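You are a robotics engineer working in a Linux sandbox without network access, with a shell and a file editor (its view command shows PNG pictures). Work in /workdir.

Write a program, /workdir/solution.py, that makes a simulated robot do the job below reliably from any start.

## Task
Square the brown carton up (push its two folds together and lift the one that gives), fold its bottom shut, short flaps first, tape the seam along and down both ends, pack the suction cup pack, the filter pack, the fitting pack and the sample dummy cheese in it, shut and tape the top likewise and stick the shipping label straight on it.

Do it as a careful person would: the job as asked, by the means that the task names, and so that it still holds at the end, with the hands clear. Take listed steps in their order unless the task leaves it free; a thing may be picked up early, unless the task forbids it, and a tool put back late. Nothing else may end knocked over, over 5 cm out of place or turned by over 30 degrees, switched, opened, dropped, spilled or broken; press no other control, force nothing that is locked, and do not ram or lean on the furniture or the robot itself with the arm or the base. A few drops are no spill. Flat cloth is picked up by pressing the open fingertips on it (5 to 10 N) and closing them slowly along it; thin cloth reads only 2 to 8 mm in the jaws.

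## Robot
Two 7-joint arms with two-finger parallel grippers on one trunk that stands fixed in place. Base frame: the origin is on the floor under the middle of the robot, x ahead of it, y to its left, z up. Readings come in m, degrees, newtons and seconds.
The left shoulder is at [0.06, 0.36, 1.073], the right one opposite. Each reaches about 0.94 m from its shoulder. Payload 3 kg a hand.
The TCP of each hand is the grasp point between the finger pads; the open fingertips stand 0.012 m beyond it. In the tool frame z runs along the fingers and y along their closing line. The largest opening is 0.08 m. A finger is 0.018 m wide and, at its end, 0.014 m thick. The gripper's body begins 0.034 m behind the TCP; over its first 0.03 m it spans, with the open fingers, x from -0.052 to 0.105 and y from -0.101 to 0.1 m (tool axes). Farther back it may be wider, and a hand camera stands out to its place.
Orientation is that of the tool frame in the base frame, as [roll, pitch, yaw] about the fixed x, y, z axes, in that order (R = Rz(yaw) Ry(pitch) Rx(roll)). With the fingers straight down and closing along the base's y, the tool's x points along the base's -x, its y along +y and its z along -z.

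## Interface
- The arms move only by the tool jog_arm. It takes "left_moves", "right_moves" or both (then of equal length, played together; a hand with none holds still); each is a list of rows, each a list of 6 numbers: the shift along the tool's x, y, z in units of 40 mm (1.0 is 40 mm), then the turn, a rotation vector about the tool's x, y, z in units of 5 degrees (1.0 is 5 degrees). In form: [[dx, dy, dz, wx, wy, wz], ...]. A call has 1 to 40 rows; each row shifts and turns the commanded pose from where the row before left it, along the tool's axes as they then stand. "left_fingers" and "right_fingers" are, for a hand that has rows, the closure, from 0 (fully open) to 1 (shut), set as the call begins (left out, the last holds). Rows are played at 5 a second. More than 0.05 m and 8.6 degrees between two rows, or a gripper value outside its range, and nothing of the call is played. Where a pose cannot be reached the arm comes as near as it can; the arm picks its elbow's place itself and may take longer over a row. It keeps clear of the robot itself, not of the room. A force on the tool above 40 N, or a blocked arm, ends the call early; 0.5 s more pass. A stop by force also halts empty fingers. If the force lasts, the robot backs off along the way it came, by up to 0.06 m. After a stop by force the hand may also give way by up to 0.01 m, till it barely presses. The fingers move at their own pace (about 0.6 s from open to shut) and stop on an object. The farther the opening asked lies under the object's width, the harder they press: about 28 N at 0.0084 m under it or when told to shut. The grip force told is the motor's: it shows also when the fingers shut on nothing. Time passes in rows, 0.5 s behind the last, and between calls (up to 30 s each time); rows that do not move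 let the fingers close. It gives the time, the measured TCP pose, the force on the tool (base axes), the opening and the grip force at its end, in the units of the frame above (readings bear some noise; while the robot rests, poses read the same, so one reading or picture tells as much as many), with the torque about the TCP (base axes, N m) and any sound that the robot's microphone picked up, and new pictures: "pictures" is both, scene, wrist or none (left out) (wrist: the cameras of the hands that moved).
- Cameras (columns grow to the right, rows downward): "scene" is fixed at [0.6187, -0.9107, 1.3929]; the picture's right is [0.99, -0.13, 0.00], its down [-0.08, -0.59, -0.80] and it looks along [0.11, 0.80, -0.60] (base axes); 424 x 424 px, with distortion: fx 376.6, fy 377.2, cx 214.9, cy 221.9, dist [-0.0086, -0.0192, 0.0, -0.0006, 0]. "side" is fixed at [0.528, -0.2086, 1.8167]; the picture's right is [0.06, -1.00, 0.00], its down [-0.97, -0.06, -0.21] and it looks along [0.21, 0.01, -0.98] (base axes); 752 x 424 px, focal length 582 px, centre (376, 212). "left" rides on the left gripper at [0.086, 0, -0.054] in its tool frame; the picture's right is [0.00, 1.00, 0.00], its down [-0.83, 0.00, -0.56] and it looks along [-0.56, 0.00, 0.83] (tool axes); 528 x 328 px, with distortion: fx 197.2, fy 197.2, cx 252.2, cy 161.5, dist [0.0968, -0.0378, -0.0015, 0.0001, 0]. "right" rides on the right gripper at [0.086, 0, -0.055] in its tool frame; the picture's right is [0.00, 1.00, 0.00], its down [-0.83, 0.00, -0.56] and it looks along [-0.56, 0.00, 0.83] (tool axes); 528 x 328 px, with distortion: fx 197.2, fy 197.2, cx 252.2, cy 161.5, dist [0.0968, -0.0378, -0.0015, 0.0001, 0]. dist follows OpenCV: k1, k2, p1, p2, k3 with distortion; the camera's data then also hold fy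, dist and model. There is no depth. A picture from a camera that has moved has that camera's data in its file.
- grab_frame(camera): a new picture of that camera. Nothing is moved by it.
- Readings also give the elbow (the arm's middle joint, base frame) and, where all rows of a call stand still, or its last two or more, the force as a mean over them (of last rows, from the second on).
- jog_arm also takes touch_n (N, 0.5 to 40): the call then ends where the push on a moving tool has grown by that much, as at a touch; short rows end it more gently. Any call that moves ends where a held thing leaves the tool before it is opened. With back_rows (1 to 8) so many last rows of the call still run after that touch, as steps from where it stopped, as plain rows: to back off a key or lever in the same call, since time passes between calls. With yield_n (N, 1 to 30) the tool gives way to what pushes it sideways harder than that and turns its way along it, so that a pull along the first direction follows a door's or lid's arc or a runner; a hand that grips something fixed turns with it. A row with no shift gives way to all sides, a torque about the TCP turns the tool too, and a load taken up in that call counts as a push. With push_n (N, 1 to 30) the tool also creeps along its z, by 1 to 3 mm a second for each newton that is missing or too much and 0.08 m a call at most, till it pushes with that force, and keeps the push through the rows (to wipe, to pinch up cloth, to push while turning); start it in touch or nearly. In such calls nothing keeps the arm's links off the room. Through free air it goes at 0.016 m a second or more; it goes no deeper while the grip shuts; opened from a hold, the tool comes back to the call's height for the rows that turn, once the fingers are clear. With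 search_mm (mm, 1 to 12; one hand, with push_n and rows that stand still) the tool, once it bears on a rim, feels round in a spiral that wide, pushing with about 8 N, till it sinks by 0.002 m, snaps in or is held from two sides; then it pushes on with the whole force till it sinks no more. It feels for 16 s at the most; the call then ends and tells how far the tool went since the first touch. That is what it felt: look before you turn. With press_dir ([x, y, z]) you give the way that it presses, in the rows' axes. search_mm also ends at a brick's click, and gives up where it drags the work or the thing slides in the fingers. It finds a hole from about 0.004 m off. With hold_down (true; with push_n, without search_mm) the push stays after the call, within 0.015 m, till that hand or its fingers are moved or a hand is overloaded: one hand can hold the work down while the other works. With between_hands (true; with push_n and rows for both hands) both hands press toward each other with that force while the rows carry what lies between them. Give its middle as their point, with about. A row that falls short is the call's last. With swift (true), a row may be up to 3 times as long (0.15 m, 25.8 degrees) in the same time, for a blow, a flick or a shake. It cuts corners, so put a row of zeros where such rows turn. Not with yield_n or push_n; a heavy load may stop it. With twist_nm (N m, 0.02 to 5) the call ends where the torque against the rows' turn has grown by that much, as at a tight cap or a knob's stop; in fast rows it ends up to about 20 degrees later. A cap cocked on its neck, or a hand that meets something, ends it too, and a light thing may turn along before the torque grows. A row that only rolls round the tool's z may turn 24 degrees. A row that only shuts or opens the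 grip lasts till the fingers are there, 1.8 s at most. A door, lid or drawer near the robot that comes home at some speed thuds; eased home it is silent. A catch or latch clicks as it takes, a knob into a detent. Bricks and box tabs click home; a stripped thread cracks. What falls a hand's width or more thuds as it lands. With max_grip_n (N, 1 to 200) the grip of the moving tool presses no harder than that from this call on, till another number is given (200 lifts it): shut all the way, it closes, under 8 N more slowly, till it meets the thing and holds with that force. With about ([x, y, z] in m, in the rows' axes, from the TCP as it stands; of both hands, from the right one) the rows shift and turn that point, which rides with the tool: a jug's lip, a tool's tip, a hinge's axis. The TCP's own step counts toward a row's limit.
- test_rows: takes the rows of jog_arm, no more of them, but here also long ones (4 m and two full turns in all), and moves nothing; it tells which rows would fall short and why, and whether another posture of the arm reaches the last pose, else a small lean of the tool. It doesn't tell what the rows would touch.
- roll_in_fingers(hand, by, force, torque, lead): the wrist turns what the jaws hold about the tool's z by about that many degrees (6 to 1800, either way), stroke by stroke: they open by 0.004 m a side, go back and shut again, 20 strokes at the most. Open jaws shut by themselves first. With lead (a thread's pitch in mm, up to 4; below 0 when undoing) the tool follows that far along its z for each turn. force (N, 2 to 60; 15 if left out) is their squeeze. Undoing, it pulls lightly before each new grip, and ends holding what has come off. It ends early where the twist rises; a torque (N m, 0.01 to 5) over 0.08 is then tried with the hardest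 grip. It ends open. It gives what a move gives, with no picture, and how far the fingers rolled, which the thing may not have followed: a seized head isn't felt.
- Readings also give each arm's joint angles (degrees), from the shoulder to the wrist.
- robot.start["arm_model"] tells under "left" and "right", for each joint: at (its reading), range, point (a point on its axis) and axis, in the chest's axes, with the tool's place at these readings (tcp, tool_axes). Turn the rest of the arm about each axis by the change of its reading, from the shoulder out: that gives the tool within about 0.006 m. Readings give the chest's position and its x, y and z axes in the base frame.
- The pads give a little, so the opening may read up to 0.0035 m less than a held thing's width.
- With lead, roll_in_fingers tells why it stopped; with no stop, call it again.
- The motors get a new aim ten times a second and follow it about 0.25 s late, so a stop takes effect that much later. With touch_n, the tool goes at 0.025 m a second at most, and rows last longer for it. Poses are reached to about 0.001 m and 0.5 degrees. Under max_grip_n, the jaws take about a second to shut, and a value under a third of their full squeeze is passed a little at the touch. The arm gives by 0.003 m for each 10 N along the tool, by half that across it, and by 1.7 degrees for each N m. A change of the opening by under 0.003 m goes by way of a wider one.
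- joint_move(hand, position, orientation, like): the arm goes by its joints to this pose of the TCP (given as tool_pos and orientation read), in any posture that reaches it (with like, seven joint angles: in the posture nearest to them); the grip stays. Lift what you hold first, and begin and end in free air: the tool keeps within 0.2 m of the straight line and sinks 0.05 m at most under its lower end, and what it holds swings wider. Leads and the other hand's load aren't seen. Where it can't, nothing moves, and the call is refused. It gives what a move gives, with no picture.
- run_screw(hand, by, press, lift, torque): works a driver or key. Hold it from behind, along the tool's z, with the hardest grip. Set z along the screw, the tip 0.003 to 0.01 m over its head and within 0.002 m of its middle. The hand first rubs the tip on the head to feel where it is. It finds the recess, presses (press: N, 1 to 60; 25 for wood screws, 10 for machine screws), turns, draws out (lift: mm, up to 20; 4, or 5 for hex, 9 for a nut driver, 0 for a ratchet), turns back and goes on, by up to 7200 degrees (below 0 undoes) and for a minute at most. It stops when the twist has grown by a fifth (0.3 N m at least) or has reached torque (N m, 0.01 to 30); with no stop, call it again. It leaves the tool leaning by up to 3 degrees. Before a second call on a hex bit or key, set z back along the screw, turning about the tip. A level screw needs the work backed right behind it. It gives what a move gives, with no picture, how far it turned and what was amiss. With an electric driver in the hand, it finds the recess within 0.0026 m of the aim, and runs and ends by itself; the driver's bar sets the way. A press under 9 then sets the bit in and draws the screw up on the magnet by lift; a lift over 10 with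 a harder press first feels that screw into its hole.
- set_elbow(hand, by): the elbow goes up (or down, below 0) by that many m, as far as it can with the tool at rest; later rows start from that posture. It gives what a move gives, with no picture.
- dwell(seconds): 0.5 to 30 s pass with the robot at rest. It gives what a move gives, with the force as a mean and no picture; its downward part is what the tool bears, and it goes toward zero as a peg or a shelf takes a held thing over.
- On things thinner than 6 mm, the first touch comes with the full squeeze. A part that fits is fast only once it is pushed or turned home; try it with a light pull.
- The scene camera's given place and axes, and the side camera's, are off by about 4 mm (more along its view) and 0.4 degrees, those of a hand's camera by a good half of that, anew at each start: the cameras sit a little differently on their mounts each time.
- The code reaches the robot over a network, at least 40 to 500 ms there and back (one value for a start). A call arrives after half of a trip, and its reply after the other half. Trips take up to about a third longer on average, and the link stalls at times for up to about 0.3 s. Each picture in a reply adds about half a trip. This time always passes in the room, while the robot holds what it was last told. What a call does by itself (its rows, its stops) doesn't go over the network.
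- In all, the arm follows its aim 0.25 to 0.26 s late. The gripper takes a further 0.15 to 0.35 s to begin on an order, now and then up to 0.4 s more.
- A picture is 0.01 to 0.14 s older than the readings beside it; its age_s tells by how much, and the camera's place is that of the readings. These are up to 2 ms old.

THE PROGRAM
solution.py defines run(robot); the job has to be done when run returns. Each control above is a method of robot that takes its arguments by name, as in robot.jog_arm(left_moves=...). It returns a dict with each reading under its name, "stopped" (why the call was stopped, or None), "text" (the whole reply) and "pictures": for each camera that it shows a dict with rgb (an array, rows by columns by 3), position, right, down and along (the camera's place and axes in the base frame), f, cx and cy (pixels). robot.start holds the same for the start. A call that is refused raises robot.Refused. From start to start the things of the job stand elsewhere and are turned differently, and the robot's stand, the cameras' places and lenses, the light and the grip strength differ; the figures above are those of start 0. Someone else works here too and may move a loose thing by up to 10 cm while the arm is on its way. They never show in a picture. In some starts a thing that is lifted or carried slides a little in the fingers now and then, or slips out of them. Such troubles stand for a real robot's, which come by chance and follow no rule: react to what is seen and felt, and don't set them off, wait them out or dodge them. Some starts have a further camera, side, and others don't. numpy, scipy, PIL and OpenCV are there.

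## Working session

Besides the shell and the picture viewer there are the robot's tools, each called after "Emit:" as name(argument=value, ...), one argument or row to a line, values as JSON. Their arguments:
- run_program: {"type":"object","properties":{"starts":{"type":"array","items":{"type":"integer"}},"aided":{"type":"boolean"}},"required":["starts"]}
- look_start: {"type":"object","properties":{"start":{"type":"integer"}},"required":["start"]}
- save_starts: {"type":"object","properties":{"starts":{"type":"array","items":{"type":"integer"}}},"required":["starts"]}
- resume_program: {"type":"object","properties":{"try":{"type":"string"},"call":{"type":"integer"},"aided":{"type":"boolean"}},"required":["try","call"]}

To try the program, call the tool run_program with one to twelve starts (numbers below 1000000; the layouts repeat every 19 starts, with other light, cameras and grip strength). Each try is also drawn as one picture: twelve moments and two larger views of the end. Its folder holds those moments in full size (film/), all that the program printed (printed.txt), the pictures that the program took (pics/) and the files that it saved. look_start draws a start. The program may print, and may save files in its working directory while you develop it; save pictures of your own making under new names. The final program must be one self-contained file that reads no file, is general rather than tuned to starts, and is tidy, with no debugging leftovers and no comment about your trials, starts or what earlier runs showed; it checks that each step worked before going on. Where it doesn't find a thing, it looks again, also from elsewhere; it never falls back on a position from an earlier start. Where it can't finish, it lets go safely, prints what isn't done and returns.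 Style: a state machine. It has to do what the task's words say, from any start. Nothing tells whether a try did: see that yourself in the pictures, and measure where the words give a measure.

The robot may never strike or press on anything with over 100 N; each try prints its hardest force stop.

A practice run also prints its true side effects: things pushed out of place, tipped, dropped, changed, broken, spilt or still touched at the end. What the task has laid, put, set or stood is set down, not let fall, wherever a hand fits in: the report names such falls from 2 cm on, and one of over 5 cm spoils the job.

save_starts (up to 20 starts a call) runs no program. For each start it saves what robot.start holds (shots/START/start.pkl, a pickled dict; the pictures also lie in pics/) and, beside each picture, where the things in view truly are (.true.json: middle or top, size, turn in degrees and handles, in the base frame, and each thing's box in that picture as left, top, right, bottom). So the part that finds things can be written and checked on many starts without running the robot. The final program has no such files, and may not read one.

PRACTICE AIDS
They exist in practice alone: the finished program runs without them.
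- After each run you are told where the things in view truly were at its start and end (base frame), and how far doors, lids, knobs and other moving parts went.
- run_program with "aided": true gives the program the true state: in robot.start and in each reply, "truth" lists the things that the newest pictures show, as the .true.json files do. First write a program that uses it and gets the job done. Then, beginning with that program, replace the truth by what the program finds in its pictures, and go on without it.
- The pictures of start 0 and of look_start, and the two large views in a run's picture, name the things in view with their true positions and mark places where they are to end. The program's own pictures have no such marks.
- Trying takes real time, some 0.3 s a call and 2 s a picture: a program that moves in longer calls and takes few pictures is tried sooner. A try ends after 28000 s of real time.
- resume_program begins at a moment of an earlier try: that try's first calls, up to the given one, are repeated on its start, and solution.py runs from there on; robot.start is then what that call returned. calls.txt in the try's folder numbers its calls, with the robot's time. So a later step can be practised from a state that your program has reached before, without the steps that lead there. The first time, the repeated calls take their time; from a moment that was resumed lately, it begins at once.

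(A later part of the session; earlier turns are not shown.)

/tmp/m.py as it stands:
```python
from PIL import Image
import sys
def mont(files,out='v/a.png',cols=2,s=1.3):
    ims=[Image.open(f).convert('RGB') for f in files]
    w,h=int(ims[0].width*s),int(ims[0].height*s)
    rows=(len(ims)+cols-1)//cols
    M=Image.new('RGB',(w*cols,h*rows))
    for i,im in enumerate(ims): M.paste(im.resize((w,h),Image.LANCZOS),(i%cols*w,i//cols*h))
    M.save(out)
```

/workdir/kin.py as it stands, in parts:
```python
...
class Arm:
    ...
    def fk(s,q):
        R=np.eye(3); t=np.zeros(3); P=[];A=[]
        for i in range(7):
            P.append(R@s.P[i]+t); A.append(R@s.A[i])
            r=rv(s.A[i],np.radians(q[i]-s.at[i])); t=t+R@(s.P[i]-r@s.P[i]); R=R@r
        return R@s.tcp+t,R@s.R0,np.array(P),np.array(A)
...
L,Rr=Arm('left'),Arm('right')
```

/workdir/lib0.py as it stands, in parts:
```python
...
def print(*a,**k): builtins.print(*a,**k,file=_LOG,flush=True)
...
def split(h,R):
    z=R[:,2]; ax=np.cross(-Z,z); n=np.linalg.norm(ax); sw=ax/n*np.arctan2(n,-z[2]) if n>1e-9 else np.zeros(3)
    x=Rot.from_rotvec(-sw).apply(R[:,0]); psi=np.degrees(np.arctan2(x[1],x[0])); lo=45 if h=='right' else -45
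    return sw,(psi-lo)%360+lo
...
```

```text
truly, at the start (base frame, m): brown carton middle [0.695, -0.123, 0.742], turned -72.0 degrees; suction cup pack middle [0.607, 0.221, 0.758], turned -87.0 degrees; brown carton inside top [0.654, -0.136, 0.818], turned -72.0 degrees; filter pack middle [0.799, 0.219, 0.76], turned -42.0 degrees; fitting pack middle [0.731, 0.108, 0.754], turned -4.0 degrees; sample dummy cheese middle [0.602, 0.067, 0.758], turned -93.0 degrees; shipping label middle [0.907, 0.152, 0.815], turned -114.0 degrees; brown carton left bottom flap middle [0.607, -0.12, 0.748], turned to 0.0 degrees (shut 90.0, open 0.0); brown carton front bottom flap middle [0.612, -0.15, 0.742], turned to 0.0 degrees (shut 90.0, open 0.0); brown carton back bottom flap middle [0.659, -0.292, 0.751], turned to 0.0 degrees (shut 90.0, open 0.0); brown carton left wall middle [0.685, -0.095, 0.748], turned to 2.0 degrees (shut 90.0, open 0.0); brown carton back wall middle [0.741, -0.266, 0.751], turned to 178.0 degrees (shut 90.0, open 0.0); brown carton left top flap middle [0.764, -0.069, 0.748], turned to 0.0 degrees (shut 90.0, open 0.0); brown carton front top flap middle [0.777, -0.096, 0.742], turned to 0.0 degrees (shut 90.0, open 0.0); brown carton back top flap middle [0.823, -0.239, 0.751], turned to 0.0 degrees (shut 90.0, open 0.0); blue tape gun middle [0.756, -0.486, 0.769], turned 17.0 degrees
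truly, at the end (base frame, m): brown carton middle [0.701, -0.268, 0.79], turned 180.0 degrees; suction cup pack middle [0.75, -0.191, 0.765], turned -180.0 degrees; brown carton inside top [0.702, -0.191, 0.748], turned 180.0 degrees; filter pack middle [0.661, -0.191, 0.767], turned -1.0 degrees; fitting pack middle [0.661, -0.19, 0.801], turned 180.0 degrees; sample dummy cheese middle [0.737, -0.192, 0.801], turned -152.0 degrees; shipping label middle [0.691, -0.222, 0.84], turned -92.0 degrees; blue tape gun middle [0.758, -0.485, 0.769], turned 16.0 degrees; label feeder middle [0.93, 0.141, 0.777], turned -114.0 degrees; brown carton back top flap middle [0.696, -0.153, 0.838], turned to 90.0 degrees (shut 90.0, open 0.0); brown carton back wall middle [0.696, -0.115, 0.79], turned to 92.5 degrees (shut 90.0, open 0.0); small round dummy cheese middle [0.718, -0.882, 0.771], turned -69.0 degrees; small round dummy cheese middle [0.801, -0.882, 0.771], turned 153.0 degrees; brown carton front top flap middle [0.702, -0.23, 0.838], turned to 90.1 degrees (shut 90.0, open 0.0)
truly, parts that move: brown carton left bottom flap turns from 90 (shut) to 0 (open) degrees: 0 at the start, -6.4 to 108.4 on the way, 89.7 at the end; brown carton front bottom flap turns from 90 (shut) to 0 (open) degrees: 0 at the start, -107.4 to 90.3 on the way, 90 at the end; brown carton back bottom flap turns from 90 (shut) to 0 (open) degrees: 0 at the start, -112.6 to 90.3 on the way, 90 at the end; brown carton left wall turns from 90 (shut) to 0 (open) degrees: 2 at the start, 2 to 133.8 on the way, 87.5 at the end; brown carton back wall turns from 90 (shut) to 0 (open) degrees: 178 at the start, 46.2 to 178 on the way, 92.5 at the end; brown carton left top flap turns from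 90 (shut) to 0 (open) degrees: 0 at the start, 0 to 97.2 on the way, 89.7 at the end; brown carton front top flap turns from 90 (shut) to 0 (open) degrees: 0 at the start, -109.4 to 90.3 on the way, 90.1 at the end; brown carton back top flap turns from 90 (shut) to 0 (open) degrees: 0 at the start, -108.3 to 90.3 on the way, 90 at the end
return_gun: stopped in row 9 (right hand): the held thing left the tool; the commanded pose is now the measured one
The job is done.

start 257: the program ran to its end; ended at 1099 s after 414 calls; force stops 0; side effects: none; picture: runs/099_start257/film.png
truly, at the start (base frame, m): brown carton middle [0.691, -0.274, 0.742], turned -76.0 degrees; suction cup pack middle [0.808, 0.021, 0.758], turned -81.0 degrees; brown carton inside top [0.65, -0.284, 0.818], turned -76.0 degrees; filter pack middle [0.668, -0.082, 0.76], turned 155.0 degrees; fitting pack middle [0.733, 0.198, 0.754], turned -6.0 degrees; sample dummy cheese middle [0.707, -0.002, 0.758], turned 12.0 degrees; shipping label middle [0.92, -0.097, 0.815], turned -50.0 degrees; brown carton left bottom flap middle [0.604, -0.264, 0.748], turned to 0.0 degrees (shut 90.0, open 0.0); brown carton front bottom flap middle [0.607, -0.294, 0.742], turned to 0.0 degrees (shut 90.0, open 0.0); brown carton back bottom flap middle [0.643, -0.44, 0.751], turned to 0.0 degrees (shut 90.0, open 0.0); brown carton left wall middle [0.684, -0.245, 0.748], turned to 2.0 degrees (shut 90.0, open 0.0); brown carton back wall middle [0.727, -0.42, 0.751], turned to 178.0 degrees (shut 90.0, open 0.0)
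truly, at the end (base frame, m): brown carton middle [0.695, -0.044, 0.79], turned 179.0 degrees; suction cup pack middle [0.744, 0.035, 0.765], turned 178.0 degrees; brown carton inside top [0.697, 0.033, 0.748], turned 179.0 degrees; filter pack middle [0.654, 0.036, 0.767], turned -2.0 degrees; fitting pack middle [0.653, 0.035, 0.801], turned 178.0 degrees; sample dummy cheese middle [0.733, 0.032, 0.801], turned 63.0 degrees; shipping label middle [0.687, 0.006, 0.84], turned -92.0 degrees; blue tape gun middle [0.776, -0.702, 0.769], turned 18.0 degrees; brown carton back top flap middle [0.692, 0.072, 0.838], turned to 89.9 degrees (shut 90.0, open 0.0); brown carton back wall middle [0.693, 0.11, 0.79], turned to 92.3 degrees (shut 90.0, open 0.0)
truly, parts that move: brown carton left bottom flap turns from 90 (shut) to 0 (open) degrees: 0 at the start, -5.8 to 109.4 on the way, 89.7 at the end; brown carton front bottom flap turns from 90 (shut) to 0 (open) degrees: 0 at the start, -108.8 to 90.3 on the way, 90 at the end; brown carton back bottom flap turns from 90 (shut) to 0 (open) degrees: 0 at the start, -107.7 to 90.3 on the way, 90 at the end; brown carton left wall turns from 90 (shut) to 0 (open) degrees: 2 at the start, 2 to 134.9 on the way, 87.7 at the end; brown carton back wall turns from 90 (shut) to 0 (open) degrees: 178 at the start, 45.1 to 178 on the way, 92.3 at the end; brown carton back top flap turns from 90 (shut) to 0 (open) degrees: 0 at the start, -106.2 to 90.3 on the way, 89.9 at the end; brown carton left top flap turns from 90 (shut) to 0 (open) degrees: 0 at the start, 0 to 96.8 on the way, 89.8 at the end; brown carton front top flap turns from 90 (shut) to 0 (open) degrees: 0 at the start, -109 to 90.3 on the way, 90.1 at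 the end
The job is done.

start 259: the program ran to its end; ended at 906 s after 387 calls; force stops 0; side effects: none; picture: runs/099_start259/film.png
truly, at the start (base frame, m): brown carton middle [0.641, -0.248, 0.742], turned -76.0 degrees; suction cup pack middle [0.665, 0.19, 0.758], turned 158.0 degrees; brown carton inside top [0.601, -0.258, 0.818], turned -76.0 degrees; filter pack middle [0.655, -0.025, 0.76], turned -115.0 degrees; fitting pack middle [0.665, 0.095, 0.754], turned -35.0 degrees; sample dummy cheese middle [0.743, -0.059, 0.758], turned 159.0 degrees; shipping label middle [0.868, -0.027, 0.815], turned -95.0 degrees; brown carton left bottom flap middle [0.554, -0.238, 0.748], turned to 0.0 degrees (shut 90.0, open 0.0); brown carton front bottom flap middle [0.558, -0.269, 0.742], turned to 0.0 degrees (shut 90.0, open 0.0); brown carton left wall middle [0.634, -0.219, 0.748], turned to 2.0 degrees (shut 90.0, open 0.0); brown carton back bottom flap middle [0.593, -0.414, 0.751], turned to 0.0 degrees (shut 90.0, open 0.0); brown carton back wall middle [0.677, -0.394, 0.751], turned to 178.0 degrees (shut 90.0, open 0.0); brown carton right bottom flap middle [0.604, -0.443, 0.744], turned to -0.0 degrees (shut 90.0, open 0.0); brown carton left top flap middle [0.714, -0.199, 0.748], turned to 0.0 degrees (shut 90.0, open 0.0); brown carton front top flap middle [0.725, -0.227, 0.742], turned to 0.0 degrees (shut 90.0, open 0.0); brown carton back top flap middle [0.761, -0.373, 0.751], turned to 0.0 degrees (shut 90.0, open 0.0)
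truly, at the end (base frame, m): brown carton middle [0.703, -0.3, 0.79], turned 179.0 degrees; suction cup pack middle [0.751, -0.224, 0.765], turned 178.0 degrees; brown carton inside top [0.704, -0.224, 0.748], turned 179.0 degrees; filter pack middle [0.664, -0.222, 0.767], turned 179.0 degrees; fitting pack middle [0.662, -0.224, 0.801], turned -1.0 degrees; sample dummy cheese middle [0.741, -0.222, 0.801], turned 167.0 degrees; shipping label middle [0.692, -0.255, 0.84], turned -91.0 degrees; blue tape gun middle [0.749, -0.626, 0.769], turned -15.0 degrees; brown carton front top flap middle [0.703, -0.262, 0.838], turned to 90.1 degrees (shut 90.0, open 0.0); label feeder middle [0.894, -0.029, 0.777], turned -95.0 degrees; brown carton back wall middle [0.699, -0.147, 0.79], turned to 92.5 degrees (shut 90.0, open 0.0); brown carton back top flap middle [0.699, -0.185, 0.838], turned to 90.0 degrees (shut 90.0, open 0.0)
truly, parts that move: brown carton left bottom flap turns from 90 (shut) to 0 (open) degrees: 0 at the start, -4.8 to 109.4 on the way, 89.7 at the end; brown carton front bottom flap turns from 90 (shut) to 0 (open) degrees: 0 at the start, -108.9 to 90.3 on the way, 90 at the end; brown carton left wall turns from 90 (shut) to 0 (open) degrees: 2 at the start, 2 to 133.9 on the way, 87.5 at the end; brown carton back bottom flap turns from 90 (shut) to 0 (open) degrees: 0 at the start, -113 to 90.3 on the way, 90 at the end; brown carton back wall turns from 90 (shut) to 0 (open) degrees: 178 at the start, 46.1 to 178 on the way, 92.5 at the end; brown carton right bottom flap turns from 90 (shut) to 0 (open) degrees: -0 at the start, -1.5 to 115 on the way, 89.7 at the end; brown carton left top flap turns from 90 (shut) to 0 (open) degrees: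 0 at the start, 0 to 97 on the way, 89.8 at the end; brown carton front top flap turns from 90 (shut) to 0 (open) degrees: 0 at the start, -107.8 to 90.3 on the way, 90.1 at the end
The job is done.
```

```bash
cd /workdir && cp -r src src_bak_099; grep -A70 "PRINT tape_far_half" runs/099_start255/log.txt | sed -E 's/ w0\.[0-9]+ g[0-9]+//g' | cut -c1-190 | grep -v "look right" | head -64
```

```text
PRINT tape_far_half: the tape gun has slipped out
# 129 open_and_rise:1381 t=347 L[0.611 -0.213 0.928] F[-1.3 -0.3 15.3] q[56 45 -10 80 -25 38 68]
# 130 open_and_rise:1383 t=348 L[0.592 -0.210 0.968] F[-1.0 0.0 0.5] q[58 39 -10 83 -26 41 68]
# 131 travel:1399 t=351 L[0.660 0.181 1.082] F[0.8 1.3 -0.3] q[21 23 -7 83 7 88 13]
STATE return_gun call 131 t=351 17:23:24 LF -0.3
# 132 travel:1399 t=356 R[0.727 -0.645 0.992] F[0.2 -0.8 0.4] q[-33 53 23 50 -22 95 -15]
    find gun None None
# 134 travel:1399 t=359 R[0.664 -0.601 1.082] F[0.0 0.2 -1.1] q[-39 31 26 75 -17 92 -13]
    find gun None None
# 136 travel:1399 t=362 R[0.723 -0.519 1.081] F[0.5 0.8 0.4] q[-28 40 26 60 -18 98 -6]
    find gun None None
# 138 travel:1399 t=364 R[0.671 -0.714 1.078] F[-0.6 -0.1 -0.4] q[-39 45 22 50 -21 101 -23]
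    find gun None None
STATE fetch_gun call 139 t=364 17:23:32 LF -0.4
# 140 travel:1399 t=368 R[0.702 -0.210 1.094] F[-0.2 -0.4 -0.9] q[-12 35 35 69 -14 95 21]
    box [ 0.7029 -0.2093  0.912 ] yaw 0.6 skew 1.3 score 0.44 ajar 0.16999999999999998 0.018
    box [ 0.6783 -0.2097  0.912 ] yaw 0.6 skew 1.3 score 0.52 ajar 0.16999999999999998 0.11
# 142 travel:1399 t=370 R[0.742 -0.200 1.070] F[1.1 0.3 0.0] q[-4 47 32 51 -18 101 21]
# 144 travel:1399 t=374 R[0.800 -0.306 1.082] F[0.7 0.2 0.3] q[-13 46 39 57 -41 90 -71]
# 146 travel:1399 t=378 R[0.756 -0.330 1.075] F[-0.1 0.0 0.0] q[-14 47 32 50 -20 103 11]
# 148 travel:1399 t=380 R[0.623 -0.409 1.081] F[-0.2 -0.1 -0.4] q[-36 14 34 99 -8 84 1]
# 150 travel:1399 t=382 R[0.683 -0.580 1.082] F[-0.3 -0.2 0.1] q[-37 34 28 70 -18 94 -11]
    fallen gun ('roll', array([ 0.95 , -0.195,  0.794]), 'handle', array([ 1.056, -0.161,  0.864]), -162, 0) None
# 152 travel:1399 t=394 R[0.921 -0.099 0.954] F[0.3 0.1 -0.9] q[9 63 15 52 -49 28 47]
# 153 push_gun:2114 t=396 R[0.948 -0.196 0.954] F[0.9 0.4 -0.2] q[1 65 19 51 -44 26 36]
# 154 push_gun:2115 t=400 R[0.952 -0.193 0.906] F[-0.8 -1.1 -0.2] q[2 71 16 46 -45 22 38] STOP stopped in row 15 (right hand): the arm was blocked (forearm on something outside); the command
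PRINT fetch_gun: stopped in row 15 (right hand): the arm was blocked (forearm on something outside); the commanded pose is now the measured one
# 155 open_and_rise:1381 t=401 R[0.952 -0.193 0.906] F[-0.6 0.7 0.6] q[2 72 16 46 -44 23 37]
# 156 open_and_rise:1383 t=403 R[0.924 -0.194 0.947] F[-0.2 0.8 -0.6] q[1 58 13 64 -47 19 44]
# 157 travel:1399 t=407 R[0.662 -0.600 1.082] F[0.1 0.3 0.4] q[-41 31 29 76 -18 92 -12]
# 158 open_and_rise:1381 t=408 L[0.661 0.181 1.082] F[0.3 0.2 0.4] q[21 23 -7 83 7 88 13]
STATE fetch_gun call 158 t=408 17:24:05 LF 0.4
# 159 travel:1399 t=412 R[0.681 -0.209 1.092] F[-1.1 -0.3 -0.4] q[-16 31 39 77 -14 93 22]
    box [ 0.6783 -0.2097  0.912 ] yaw -3.2 skew 1.3 score 0.31 ajar 0.16999999999999998 0.018
    box [ 0.6663 -0.2541  0.912 ] yaw -0.5 skew 1.3 score 0.53 ajar 0.16999999999999998 0.11
# 161 travel:1399 t=414 R[0.670 -0.255 1.093] F[-0.3 -0.5 0.2] q[-20 27 38 82 -12 91 18]
    box [ 0.6653 -0.2547  0.912 ] yaw -0.2 skew 1.3 score 0.57 ajar 0.16999999999999998 0.018
    box [ 0.6649 -0.2547  0.912 ] yaw -0.5 skew 1.3 score 0.57 ajar 0.16999999999999998 0.11
# 163 travel:1399 t=417 R[0.748 -0.240 1.073] F[-0.1 -0.4 -0.7] q[-8 47 33 51 -19 101 18]
# 165 travel:1399 t=420 R[0.800 -0.353 1.084] F[0.5 -0.2 -0.9] q[-18 44 39 60 -41 88 -73]
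# 167 travel:1399 t=424 R[0.756 -0.375 1.073] F[0.6 -0.3 0.5] q[-17 46 31 52 -20 102 7]
# 169 travel:1399 t=427 R[0.622 -0.453 1.082] F[1.2 0.3 1.1] q[-41 15 36 98 -10 85 -2]
# 171 travel:1399 t=429 R[0.683 -0.581 1.082] F[-0.1 -0.6 1.1] q[-40 35 32 70 -20 95 -9]
    fallen gun ('roll', array([ 0.965, -0.2  ,  0.794]), 'handle', array([ 1.066, -0.159,  0.867]), -158, 0) None
PRINT fetch_gun: the right hand can't get at the fallen tape gun
# 173 open_and_rise:1381 t=436 R[0.683 -0.581 1.082] F[-0.2 0.8 -0.5] q[-40 35 32 70 -20 95 -9]
# 174 open_and_rise:1381 t=438 L[0.661 0.181 1.082] F[-0.4 0.4 -1.2] q[21 23 -7 83 7 88 13]
STATE fetch_gun call 174 t=438 17:24:33 LF -1.2
# 175 travel:1399 t=440 R[0.669 -0.254 1.094] F[-0.2 1.3 0.2] q[-22 27 40 83 -12 91 18]
    box [ 0.6653 -0.2541  0.912 ] yaw -0.2 skew 1.3 score 0.57 ajar 0.16999999999999998 0.018
    box [ 0.6649 -0.2541  0.912 ] yaw -0.2 skew 1.3 score 0.57 ajar 0.16999999999999998 0.11
# 177 travel:1399 t=443 R[0.750 -0.240 1.073] F[-0.3 -0.8 0.6] q[-8 48 35 49 -20 102 18]
```

```bash
cd /workdir && grep -B26 -A6 "PRINT aim_gun" runs/099_start251/log.txt | cut -c1-220 | grep -v "look right"; grep -n "def gun_turn" -B48 -A32 src/p5_plan.py
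```

```text
    box [ 0.6982 -0.2118  0.9119] yaw 1.6 skew 1.3 score 0.56 shut 0.16999999999999998 0.11
STATE take_gun call 91 t=266 17:22:57 LF 15.8
# 92 travel:1399 t=270 R[0.738 -0.604 0.989] F[-0.1 0.2 0.7] w0.0799 g0 q[-22 50 7 53 -9 92 -16]
    find gun (array([ 0.7054, -0.6192,  0.7399]), np.float64(9.7), 0.77) None
# 94 travel_down:1591 t=275 R[0.734 -0.617 0.799] F[-0.6 0.5 0.1] w0.0558 g0 q[-40 48 19 99 -2 17 -36]
# 95 reach_in:1423 t=277 R[0.732 -0.614 0.770] F[1.1 0.9 -0.2] w0.0558 g0 q[-39 51 18 98 -3 14 -36]
# 96 take_gun:1890 t=279 R[0.732 -0.614 0.771] F[1.6 0.8 2.9] w0.0221 g28 q[-39 51 18 98 -3 14 -36]
# 97 take_gun:1893 t=282 R[0.730 -0.615 0.878] F[0.1 0.3 -0.6] w0.0000 g19 q[-42 38 21 102 -1 23 -36]
PRINT take_gun: the right hand's jaws read 0.000 m instead of 0.023 m
# 98 open_and_rise:1381 t=284 R[0.731 -0.615 0.878] F[-0.6 0.2 0.1] w0.0197 g0 q[-42 39 21 102 -1 23 -36]
# 99 open_and_rise:1383 t=285 R[0.715 -0.617 0.930] F[0.2 -0.2 0.0] w0.0197 g0 q[-44 31 24 106 1 27 -37]
# 100 travel:1399 t=288 R[0.663 -0.601 1.083] F[-1.0 0.6 -0.1] w0.0197 g0 q[-33 29 17 75 -12 92 -15]
STATE take_gun call 100 t=288 17:23:12 LF 15.4
# 101 travel:1399 t=290 R[0.738 -0.606 0.990] F[-0.3 0.1 1.2] w0.0801 g0 q[-26 51 15 52 -15 93 -14]
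    find gun (array([ 0.6807, -0.6145,  0.7399]), np.float64(-0.7), 0.81) None
# 103 travel:1399 t=292 R[0.738 -0.614 0.990] F[0.1 -0.3 0.2] w0.0801 g0 q[-28 52 17 51 -17 93 -14]
    find gun (array([ 0.6807, -0.6145,  0.7399]), np.float64(-0.7), 0.8) None
# 105 travel_down:1591 t=295 R[0.707 -0.617 0.802] F[-0.6 -1.4 -0.5] w0.0562 g0 q[-42 45 19 106 -13 11 -17]
# 106 reach_in:1423 t=298 R[0.706 -0.614 0.768] F[0.4 0.7 -0.5] w0.0562 g0 q[-40 49 17 105 -14 8 -17]
# 107 take_gun:1890 t=300 R[0.706 -0.614 0.769] F[0.6 -1.5 2.6] w0.0219 g28 q[-40 49 17 105 -14 8 -17]
# 108 take_gun:1893 t=302 R[0.708 -0.615 0.879] F[-0.3 0.2 -4.8] w0.0219 g28 q[-45 36 24 109 -12 18 -16]
STATE aim_gun call 108 t=302 17:23:23 LF 15.0
# 109 aim_gun:1941 t=308 R[0.759 -0.361 1.137] F[-0.5 0.5 1.1] w0.0001 g22 q[-41 31 39 82 33 74 66] >>heard: thud STOP stopped in row 24 (left hand): the force on the tool passed its limit at 40 N (the readings are from 
PRINT aim_gun: stopped in row 24 (left hand): the force on the tool passed its limit at 40 N (the readings are from after the stop); the commanded pose is now the measured one
STATE return_gun call 109 t=308 17:23:28 LF 5.2
# 110 travel:1399 t=312 R[0.742 -0.607 0.990] F[-0.1 0.0 -0.7] w0.0803 g0 q[-30 54 24 49 -23 95 -12]
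    find gun None None
# 112 travel:1399 t=314 R[0.662 -0.598 1.084] F[0.3 0.4 0.1] w0.0803 g0 q[-42 31 30 75 -19 93 -12]
329-
330-    def fetch_plan(self, item, box):
331-        """The item, grip and new place of a move that helps to pack this item: its own, or that of one in its way."""
332-        solids, place = self.open_box(box), self.items[item]
333-        move = self.carry(item, box, solids, solids, True)
334-        if not move and not self.pinches(item, solids):
335-            move = self.slide(item, solids, solids, False)
336-        if move:
337-            return item, *move
338-        alone = self.supposing({item: place})
339-        move = None if alone.packing_grip(item, box) else alone.carry(item, box, solids, solids, True)
340-        wanted = move[1] if move and self.pinches(item, solids) else place
341-        others = sorted(set(self.items) - {item}, key=lambda other: norm(self.items[other].p - wanted.p))
342-        for half, other in product((0.09, 0.065), others):
343-            kept = [Solid(wanted, (half, half), self.table + 1), Solid(place, (0.055, 0.06), self.table + 1)]
344-            if kept[0].gap(footprint(self.items[other], *other.spans)).min() < -0.005:
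345-                move = self.carry(other, box, solids + kept, solids, False)
346-                if move:
347-                    return other, *move
348-        move = self.slide(item, solids, solids)
349-        return move and (item, *move)
350-
351-    def gun_push(self, pose, gun, face, goal, solids):
352-        """A press on a fallen gun, and the hand's way that tips it off its edge or slides it into the open; or None."""
353-        def handy(spot):
354-            place = Place(spot - 0.09 * gun.along, gun.yaw)
355-            on_table = self._lookup(self.inset, [place.at(0.03), place.at(0.128)]).min() > 0.04
356-            in_reach = self.arms.slack("right", pointing(place.at(-0.02, 0, 0.05), place.along, 90)) > -0.02
357-            return on_table and in_reach and self.gun_turn(place, face or 1, goal, solids, 0.008)
358-
359-        def room_to_fall(way):
360-            spot = at_height(pose.p + 0.1 * way, self.table)
361-            return min(self.gap(spot, solids), self._lookup(self.inset, spot), 0.05) - 0.05 * norm(spot - goal)
362-
363-        spots = sorted(level_grid(goal, (0.12, 0.09), 0.015).reshape(-1, 3), key=lambda spot: norm(spot - goal))
364-        step = next(filter(handy, spots), goal) - gun.at(0.09)
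365-        slide = [f * step[1] * Y + max(3 * f - 2, 0) * step[0] * X for f in np.linspace(0, 1, 7)]
366-        tip = np.outer(np.linspace(0, 0.1, 7), max((-pose.R[:, 2], pose.R[:, 2]), key=room_to_fall))
367-        roll, roller = pose.p - 0.007 * abs(face) * pose.R[:, 1], pose.p + pose.R @ GunModel.ROLLER
368-        options = [(middle + 0.03 * Z, slide) for middle in (roll, roller, roll - 0.028 * X)]
369-        for top, shifts in options if face else [(roll + 0.054 * Z, tip), (roller + 0.012 * Z, slide)]:
370-            for grip in self.presses(top, solids, ["right"], upright=True):
371-                way = [grip.pose.shifted(shift) for shift in shifts]
372-                forearm = self.gap(self.arms.forearm("right", stack(way)), solids).min()
373-                if forearm > 0.055 and self.room("right", stack(way), grip.opening, solids).min() > 0:
374-                    return grip, way
375-        return None
376-
377:    def gun_turn(self, gun, face, goal, solids, spare=0.0):
378-        """A pinch at the end of a fallen gun's handle, the gun's place at goal with its hub up, and the hand there."""
379-        def pinch(place, tilt, camera):
380-            axes = frame(place.along * sin(tilt) - Z * cos(tilt), camera * place.along)
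381-            return Pose(place.at(-0.041, 0, 0.024), axes)
382-
383-        head = block(gun, (0.05, 0.25), (-0.085, 0.085), self.table + 0.06)
384-        for yaw, camera, tilt in product((0, -25), (-face, face), (12, 26, 0, -15)):
385-            place = Place(goal - 0.09 * heading(yaw), yaw)
386-            start, end = pinch(gun, tilt, camera), pinch(place, 15, camera * face)
387-            room = (self.room("right", stack([start]), 0.05, solids + [head]),
388-                    self.room("right", stack([end]), 0.05, solids))
389-            if np.min(room) > spare and self.arms.slack("right", start) > spare:
390-                return Grip("right", start, 0.024), place, end
391-        return None
392-
393-    def label_grip(self, hand):
394-        """The pose that pinches the label's overhanging edge from the front."""
395-        way = self.label.along
396-        return Pose(self.label.at(-0.054, 0, 0.084), frame(way * cos(38) - Z * sin(38), SIDE[hand] * self.label.across))
397-
398-    def label_plan(self, box, spare):
399-        """The hand that fetches the label, and where the shut carton must stand so that both hands get at it."""
400-        for shift in np.arange(0, 0.34, 0.02):
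401-            moved = Place(box.p + shift * Y, box.yaw)
402-            solid = block(moved, (-0.11, 0.11), (-0.08, 0.08), box.p[2] + 0.003)
403-            for hand in HANDS:
404-                pose, presser = self.label_grip(hand), OTHER[hand]
405-                way = stack([pose, pose.shifted(-0.04 * self.label.along), pose.up(0.06)])
406-                if (self.arms.slack(hand, way).min() > 0.003 and solid.gap(hand_points(way, 0.04)).min() > 0.008
407-                        and self.arms.slack(presser, on_label(label_place(moved), presser, 0.042, 0.025)) > spare):
408-                    return hand, moved
409-        raise Setback("no hand can get at the label")
```

```bash
cd /workdir && ls runs/099_start255/pics | grep png | tr '\n' ' ' | cut -c1-900; ls runs/099_start255/film; rm -f v/a.png; cat > /tmp/x.py <<'EOF'
exec(open('/tmp/m.py').read())
import glob
d='runs/099_start255/'
f=sorted(glob.glob(d+'film/*.png'))
ps=sorted(glob.glob(d+'pics/*right.png'))
sel=[p for p in ps if 141<=int(p.split('/')[-1][:3])<=150]
print(sel)
mont(sel[:4]+f[-2:],cols=3,s=1.1)
EOF
python3 - < /tmp/x.py; grep -B14 "PRINT tape_far_half" runs/099_start255/log.txt | cut -c1-170
```

```text
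000_left.png 000_right.png 000_scene.png 000_side.png 005_right.png 006_left.png 008_right.png 017_left.png 030_left.png 033_left.png 046_left.png 050_right.png 059_right.png 068_right.png 091_right.png 106_right.png 145_right.png 147_right.png 154_left.png 156_left.png 158_left.png 167_right.png 169_right.png 172_right.png 174_right.png 176_right.png 178_right.png 180_right.png 182_right.png 184_right.png 187_right.png 197_right.png 199_right.png 201_right.png 203_right.png 206_right.png 208_right.png 210_right.png 214_right.png 216_right.png 219_right.png 221_right.png 223_right.png 225_right.png 229_right.png 232_right.png 234_right.png 236_right.png 238_right.png 240_right.png 
00_0s.png
01_32s.png
02_51s.png
03_76s.png
04_102s.png
05_137s.png
06_168s.png
07_218s.png
08_272s.png
09_342s.png
10_403s.png
11_491s.png
['runs/099_start255/pics/145_right.png', 'runs/099_start255/pics/147_right.png']
# 121 look left ['g', 'aim_gun']
    roller -0.0625 tilt 41.0 None
# 122 aim_gun:1947 t=338 R[0.819 -0.210 1.156] F[0.1 -0.1 -3.8] w0.0218 g43 q[-28 46 44 66 38 70 73]
# 123 look left ['g', 'aim_gun']
    roller -0.009500000000000001 tilt 23.866094643217007 None
# 124 aim_gun:1947 t=339 R[0.819 -0.209 1.156] F[0.2 0.0 -4.7] w0.0218 g43 q[-28 48 45 66 40 70 72]
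# 125 look left ['g', 'aim_gun']
    roller 0.0015 tilt 21.26174102898599 None
# 126 aim_gun:1952 t=342 R[0.847 -0.209 1.077] F[0.1 -0.5 -4.2] w0.0218 g43 q[-21 61 40 51 36 76 78]
# 127 roller_touch:1930 t=343 R[0.840 -0.209 1.079] F[0.8 -1.1 0.4] w0.0226 g0 q[-22 58 41 55 37 74 77] STOP touch
    rollerplace 0.1264 -0.0437
STATE tape_far_half call 127 t=343 17:23:20 LF 15.1
    rollerplace 0.1205 -0.0437
# 128 roll_on_end:1971 t=345 R[0.837 -0.209 1.077] F[0.1 -0.4 -0.2] w0.0002 g23 q[-23 57 41 57 37 74 76]
PRINT tape_far_half: the tape gun has slipped out
```

View /workdir/v/a.png

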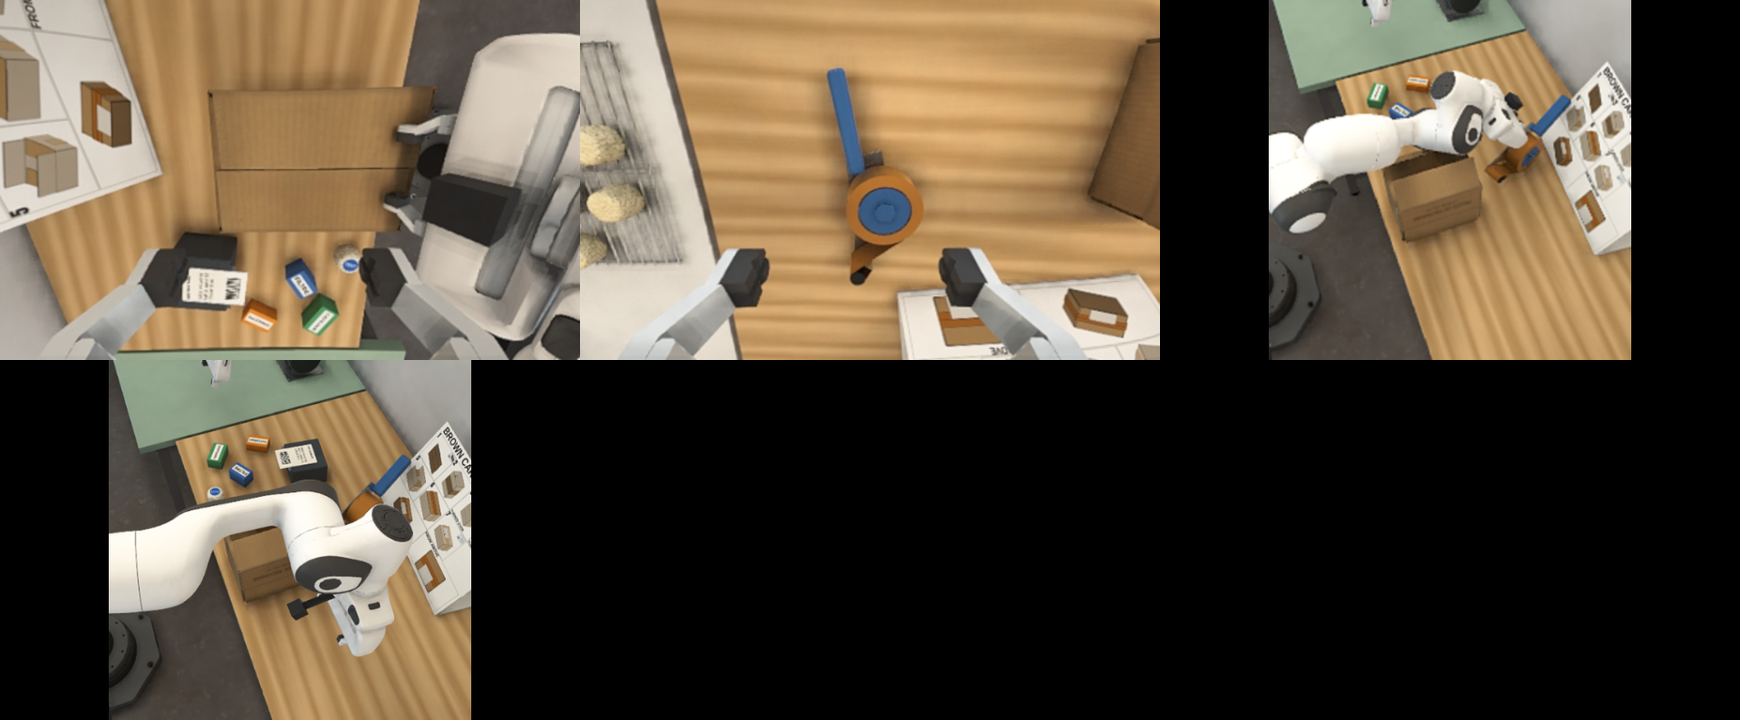

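```bash
cd /workdir && cat /tmp/gt.py | head -20; grep -n "def presses" -A26 src/p5_plan.py; grep -n "def room" -A14 src/p5_plan.py; grep -n "def gap" -A8 src/p5_plan.py; grep -n "forearm" src/p*.py; ls runs/099_start255/state*; grep -h "fallen gun" runs/0[6-9]*/log.txt | sed -E 's/array//g' | awk '!s[substr($0,1,34)]++' | cut -c1-110 | head -0; cat > /tmp/x.py <<'EOF'
exec(open('/workdir/kin.py').read())
for q in ([2,71,16,46,-45,22,38],[1,65,19,51,-44,26,36],[9,63,15,52,-49,28,47]):
    p,R,P,A=Rr.fk(np.array(q,float)); print(p,R[:,2],'elbow',P[3],'j5',P[4],'j6',P[5],'j7',P[6],'wrist',p-.21*R[:,2])
EOF
python3 - < /tmp/x.py
```

```text
import os,sys
os.chdir('/tmp')
src=''.join(open(f'/workdir/src/{f}.py').read() for f in ('p1_arms','p2_shot','p3_find','p4_box','p5_plan','p6_job','dev0'))
exec(src)
import zlib,glob
d1=open('/workdir/src/dev1.py').read(); exec(d1[d1.index('def dec'):d1.index('def run')])
class R: start=pickle.load(open('/workdir/shots/0/start.pkl','rb'))
def job_at(f):
    n,call,d,aim=pickle.loads(zlib.decompress(open(f,'rb').read())); job=Job(R); job.__dict__.update({k:dec(v,job) for k,v in d.items()}); return job
233:    def presses(self, top, solids, hands=HANDS, upright=False):
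234-        """Ways for these hands to set a corner of their fingertips on this point of a thing's top."""
235-        options = []
236-        for lean, toward in [(0, 0)] * upright + list(product((12, 22, 32, 44), range(0, 360, 30))):
237-            for spin in range(0, 360, 30):
238-                R = rot(heading(toward), lean) @ frame(-Z, heading(spin))
239-                corner = np.array([*(-np.clip(10 * R[2, :2], -1, 1) * (0.009, 0.016)), TIP])
240-                options += [(lean, Grip(hand, Pose(top - R @ corner, R), 0.0)) for hand in hands]
241-        return self._ranked(options, solids)
242-
243-    def _packing_poses(self, item, spots, yaws):
244-        """For each place of an item the upright poses that pinch it across, as packing needs them."""
245-        turns = np.arange(0, 360, 30) if item.round else np.array([0, 180])
246-        ways = np.radians(np.asarray(yaws, float)[:, None] + turns)
247-        ways = np.stack([np.cos(ways), np.sin(ways), 0 * ways], axis=-1)
248-        points = np.asarray(spots)[:, None] - item.aside * ways + (item.size[2] - item.depth + TIP) * Z
249-        R = np.stack([-ways, np.cross(Z, ways), 0 * ways - Z], axis=-1)
250-        return Pose(points.reshape(-1, 3), R.reshape(-1, 3, 3))
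251-
252-    def packing_grip(self, item, box):
253-        place = self.items[item]
254-        if item.on_end:
255-            return None
256-        options = [(0, Grip("right", Pose(p, R), item.size[1]))
257-                   for p, R in zip(*self._packing_poses(item, [place.p], [place.yaw]))]
258-        return next(iter(self._ranked(options, self.loose(item) + self.open_box(box))), None)
259-
144:    def room(self, hand, poses, opening, solids):
145-        """The hand's clearance in each of these poses; below 0 also where the arm can't reach it from above."""
146-        reached = np.minimum(self.arms.slack(hand, poses), self.arms.slack(hand, poses.up(0.09))) > 0
147-        reached &= self.arms.roll_margin(hand, poses) > 14
148-        poses, solids = Pose(poses.p[reached], poses.R[reached]), self.fixed() + solids
149-        points, corners = hand_points(poses, opening), np.vstack([solid.corners(self.table) for solid in solids])
150-        over_table = 4 * (points[..., 2] - self.table - 0.002)
151-        gaps = np.hstack([self.gap(points, solids), body_gap(poses, corners), over_table])
152-        room = np.full(len(reached), -1.0)
153-        room[reached] = gaps.min(axis=-1, initial=1.0) - 0.005
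154-        return room
155-
156-    def work_spot(self):
157-        """Where the carton is to stand, its seam pointing at the robot."""
158-        def cost(box):
--
359:        def room_to_fall(way):
360-            spot = at_height(pose.p + 0.1 * way, self.table)
361-            return min(self.gap(spot, solids), self._lookup(self.inset, spot), 0.05) - 0.05 * norm(spot - goal)
362-
363-        spots = sorted(level_grid(goal, (0.12, 0.09), 0.015).reshape(-1, 3), key=lambda spot: norm(spot - goal))
364-        step = next(filter(handy, spots), goal) - gun.at(0.09)
365-        slide = [f * step[1] * Y + max(3 * f - 2, 0) * step[0] * X for f in np.linspace(0, 1, 7)]
366-        tip = np.outer(np.linspace(0, 0.1, 7), max((-pose.R[:, 2], pose.R[:, 2]), key=room_to_fall))
367-        roll, roller = pose.p - 0.007 * abs(face) * pose.R[:, 1], pose.p + pose.R @ GunModel.ROLLER
368-        options = [(middle + 0.03 * Z, slide) for middle in (roll, roller, roll - 0.028 * X)]
369-        for top, shifts in options if face else [(roll + 0.054 * Z, tip), (roller + 0.012 * Z, slide)]:
370-            for grip in self.presses(top, solids, ["right"], upright=True):
371-                way = [grip.pose.shifted(shift) for shift in shifts]
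372-                forearm = self.gap(self.arms.forearm("right", stack(way)), solids).min()
373-                if forearm > 0.055 and self.room("right", stack(way), grip.opening, solids).min() > 0:
10:    def gap(self, points):
11-        beside, above = self.place.outside(points, self.half), np.asarray(points)[..., 2] - self.top
12-        return np.hypot(np.maximum(beside, 0), np.maximum(above, 0)) + np.minimum(np.maximum(beside, above), 0)
13-
14-    def corners(self, floor):
15-        """Points on its upright edges."""
16-        spans = [(-half, half) for half in self.half]
17-        feet = np.array([at_height(self.place.at(a, b), 0) for a, b in product(*spans)])
18-        return np.vstack([feet + z * Z for z in np.linspace(floor, self.top, 4)])
--
135:    def gap(self, points, solids):
136-        """How far these points are from the solids and from whatever else stands at the back of the table."""
137-        points = np.asarray(points)
138-        strange = self._lookup(self.from_strange, points) + 0.4 * np.maximum(points[..., 2] - self.table - 0.03, 0)
139-        return np.min([strange] + [solid.gap(points) for solid in solids], axis=0)
140-
141-    def crowding(self, points, margin):
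142-        return float(np.sum(np.maximum(margin - self.gap(points, self.fixed()), 0) ** 2)) * 1e4
143-
src/p1_arms.py:145:    def forearm(self, hand, poses):
src/p1_arms.py:146:        """Points from the wrist toward the shoulder, above which the forearm lies."""
src/p5_plan.py:372:                forearm = self.gap(self.arms.forearm("right", stack(way)), solids).min()
src/p5_plan.py:373:                if forearm > 0.055 and self.room("right", stack(way), grip.opening, solids).min() > 0:
runs/099_start255/state_000_survey.pkl
runs/099_start255/state_010_clear_room.pkl
runs/099_start255/state_023_clear_room.pkl
runs/099_start255/state_035_clear_room.pkl
runs/099_start255/state_035_lay_straight.pkl
runs/099_start255/state_043_lay_straight.pkl
runs/099_start255/state_050_lay_straight.pkl
runs/099_start255/state_052_square_up.pkl
runs/099_start255/state_058_stand_up.pkl
runs/099_start255/state_066_true_up.pkl
runs/099_start255/state_077_true_up.pkl
runs/099_start255/state_080_spread_flaps.pkl
runs/099_start255/state_084_fold_short_flaps.pkl
runs/099_start255/state_097_fold_left_flap.pkl
runs/099_start255/state_103_fold_right_flap.pkl
runs/099_start255/state_107_hold_flaps.pkl
runs/099_start255/state_111_see_seam.pkl
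runs/099_start255/state_113_take_gun.pkl
runs/099_start255/state_119_aim_gun.pkl
runs/099_start255/state_127_tape_far_half.pkl
runs/099_start255/state_131_return_gun.pkl
runs/099_start255/state_139_fetch_gun.pkl
runs/099_start255/state_158_fetch_gun.pkl
runs/099_start255/state_174_fetch_gun.pkl
runs/099_start255/state_188_fetch_gun.pkl
[ 0.956 -0.199  0.915] [ 0.719  0.005 -0.695] elbow [ 0.384 -0.326  1.101] j5 [ 0.758 -0.253  1.008] j6 [ 0.758 -0.253  1.008] j7 [ 0.884 -0.199  0.985] wrist [ 0.805 -0.2    1.061]
[ 0.947 -0.187  0.954] [ 0.691  0.016 -0.723] elbow [ 0.379 -0.328  1.136] j5 [ 0.753 -0.241  1.054] j6 [ 0.753 -0.241  1.054] j7 [ 0.878 -0.188  1.027] wrist [ 0.802 -0.19   1.106]
[ 0.923 -0.102  0.961] [ 0.707 -0.003 -0.707] elbow [ 0.37  -0.289  1.145] j5 [ 0.735 -0.166  1.066] j6 [ 0.735 -0.166  1.066] j7 [ 0.853 -0.102  1.032] wrist [ 0.775 -0.101  1.11 ]
```

```bash
cd /workdir && for f in runs/06[4-9]*/log.txt runs/0[7-9]*/log.txt; do if grep -q "fallen gun (" $f; then d=$(dirname $f); echo "$(basename $d) $(grep -m1 -o 'STATE fetch_gun[_a-z]*' $f | cut -c16-) $(grep -m1 'fallen gun (' $f | sed -E 's/array//g; s/ +/ /g' | cut -c14-100) n=$(grep -c 'STATE fetch_gun' $f) $(tail -1 $d/printed.txt | cut -c1-12)"; fi; done
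```

```text
064_start100  'roll', ([ 0.689, -0.335, 0.794]), 'handle', ([ 0.816, -0.309, 0.773]), -168, 0) ([[0.8 n=18 Not done: pa
064_start102  'roll', ([ 0.828, -0.348, 0.795]), 'handle', ([ 0.955, -0.336, 0.82 ]), -175, 0) ([[0.9 n=4 Not done: pa
064_start93  'roll', ([ 0.677, -0.368, 0.795]), 'handle', ([ 0.551, -0.394, 0.772]), 11, 0) ([[0.551 n=5 Not done: pa
064_start94  'roll', ([ 0.788, -0.4 , 0.77 ]), 'handle', ([ 0.907, -0.345, 0.767]), -143, -1) ([[0.9 n=9 Not done: sh
064_start97  'roll', ([ 0.957, -0.064, 0.767]), 'handle', ([1.011, 0.055, 0.767]), -127, 1) ([[0.79, n=6 Not done: sh
064_start99  'roll', ([ 0.866, -0.382, 0.77 ]), 'handle', ([ 0.995, -0.356, 0.768]), -157, -1) ([[0. n=18 Not done: pa
065_start129 _top 'roll', ([ 0.865, -0.305, 0.77 ]), 'handle', ([ 0.743, -0.353, 0.769]), 33, -1) None n=3 The job is d
067_start139  'roll', ([ 0.61 , -0.484, 0.767]), 'handle', ([ 0.481, -0.503, 0.767]), -3, 1) None n=2 Not done: pa
067_start144  'roll', ([ 0.897, -0.306, 0.77 ]), 'handle', ([ 0.767, -0.32 , 0.769]), 18, -1) None n=3 The job is d
072_start152 _top 'roll', ([ 0.631, -0.362, 0.767]), 'handle', ([ 0.51 , -0.312, 0.767]), -34, 1) None n=2 The job is d
072_start165 _top 'roll', ([ 0.837, -0.437, 0.767]), 'handle', ([ 0.718, -0.382, 0.767]), -37, 1) None n=2 The job is d
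073_start180  'roll', ([ 0.965, -0.387, 0.77 ]), 'handle', ([ 0.965, -0.257, 0.766]), -78, -1) None n=5 Not done: sh
074_start180  'roll', ([ 0.963, -0.387, 0.77 ]), 'handle', ([ 0.966, -0.256, 0.765]), -79, -1) None n=3 Not done: pa
080_start196  'roll', ([ 0.718, -0.319, 0.767]), 'handle', ([ 0.837, -0.264, 0.767]), -167, 1) None n=3 Not done: pa
081_start201 _top 'roll', ([ 0.831, -0.336, 0.77 ]), 'handle', ([ 0.703, -0.362, 0.769]), 24, -1) None n=3 The job is d
095_start227 _top 'roll', ([ 0.77 , -0.407, 0.767]), 'handle', ([ 0.644, -0.37 , 0.767]), -28, 1) None n=2 The job is d
095_start229  'roll', ([ 0.759, -0.303, 0.767]), 'handle', ([ 0.877, -0.246, 0.767]), -166, 1) None n=3 The job is d
095_start232  'roll', ([ 0.891, -0.397, 0.795]), 'handle', ([ 1.019, -0.419, 0.809]), 170, 0) None n=7 The job is d
099_start251  'roll', ([ 0.811, -0.326, 0.767]), 'handle', ([ 0.911, -0.241, 0.767]), -151, 1) None n=6 The job is d
099_start252 _top 'roll', ([ 0.82 , -0.351, 0.794]), 'handle', ([ 0.95 , -0.338, 0.803]), -174, 0) None n=5 The job is d
099_start255  'roll', ([ 0.95 , -0.195, 0.794]), 'handle', ([ 1.056, -0.161, 0.864]), -162, 0) None n=4 Not done: sh
```

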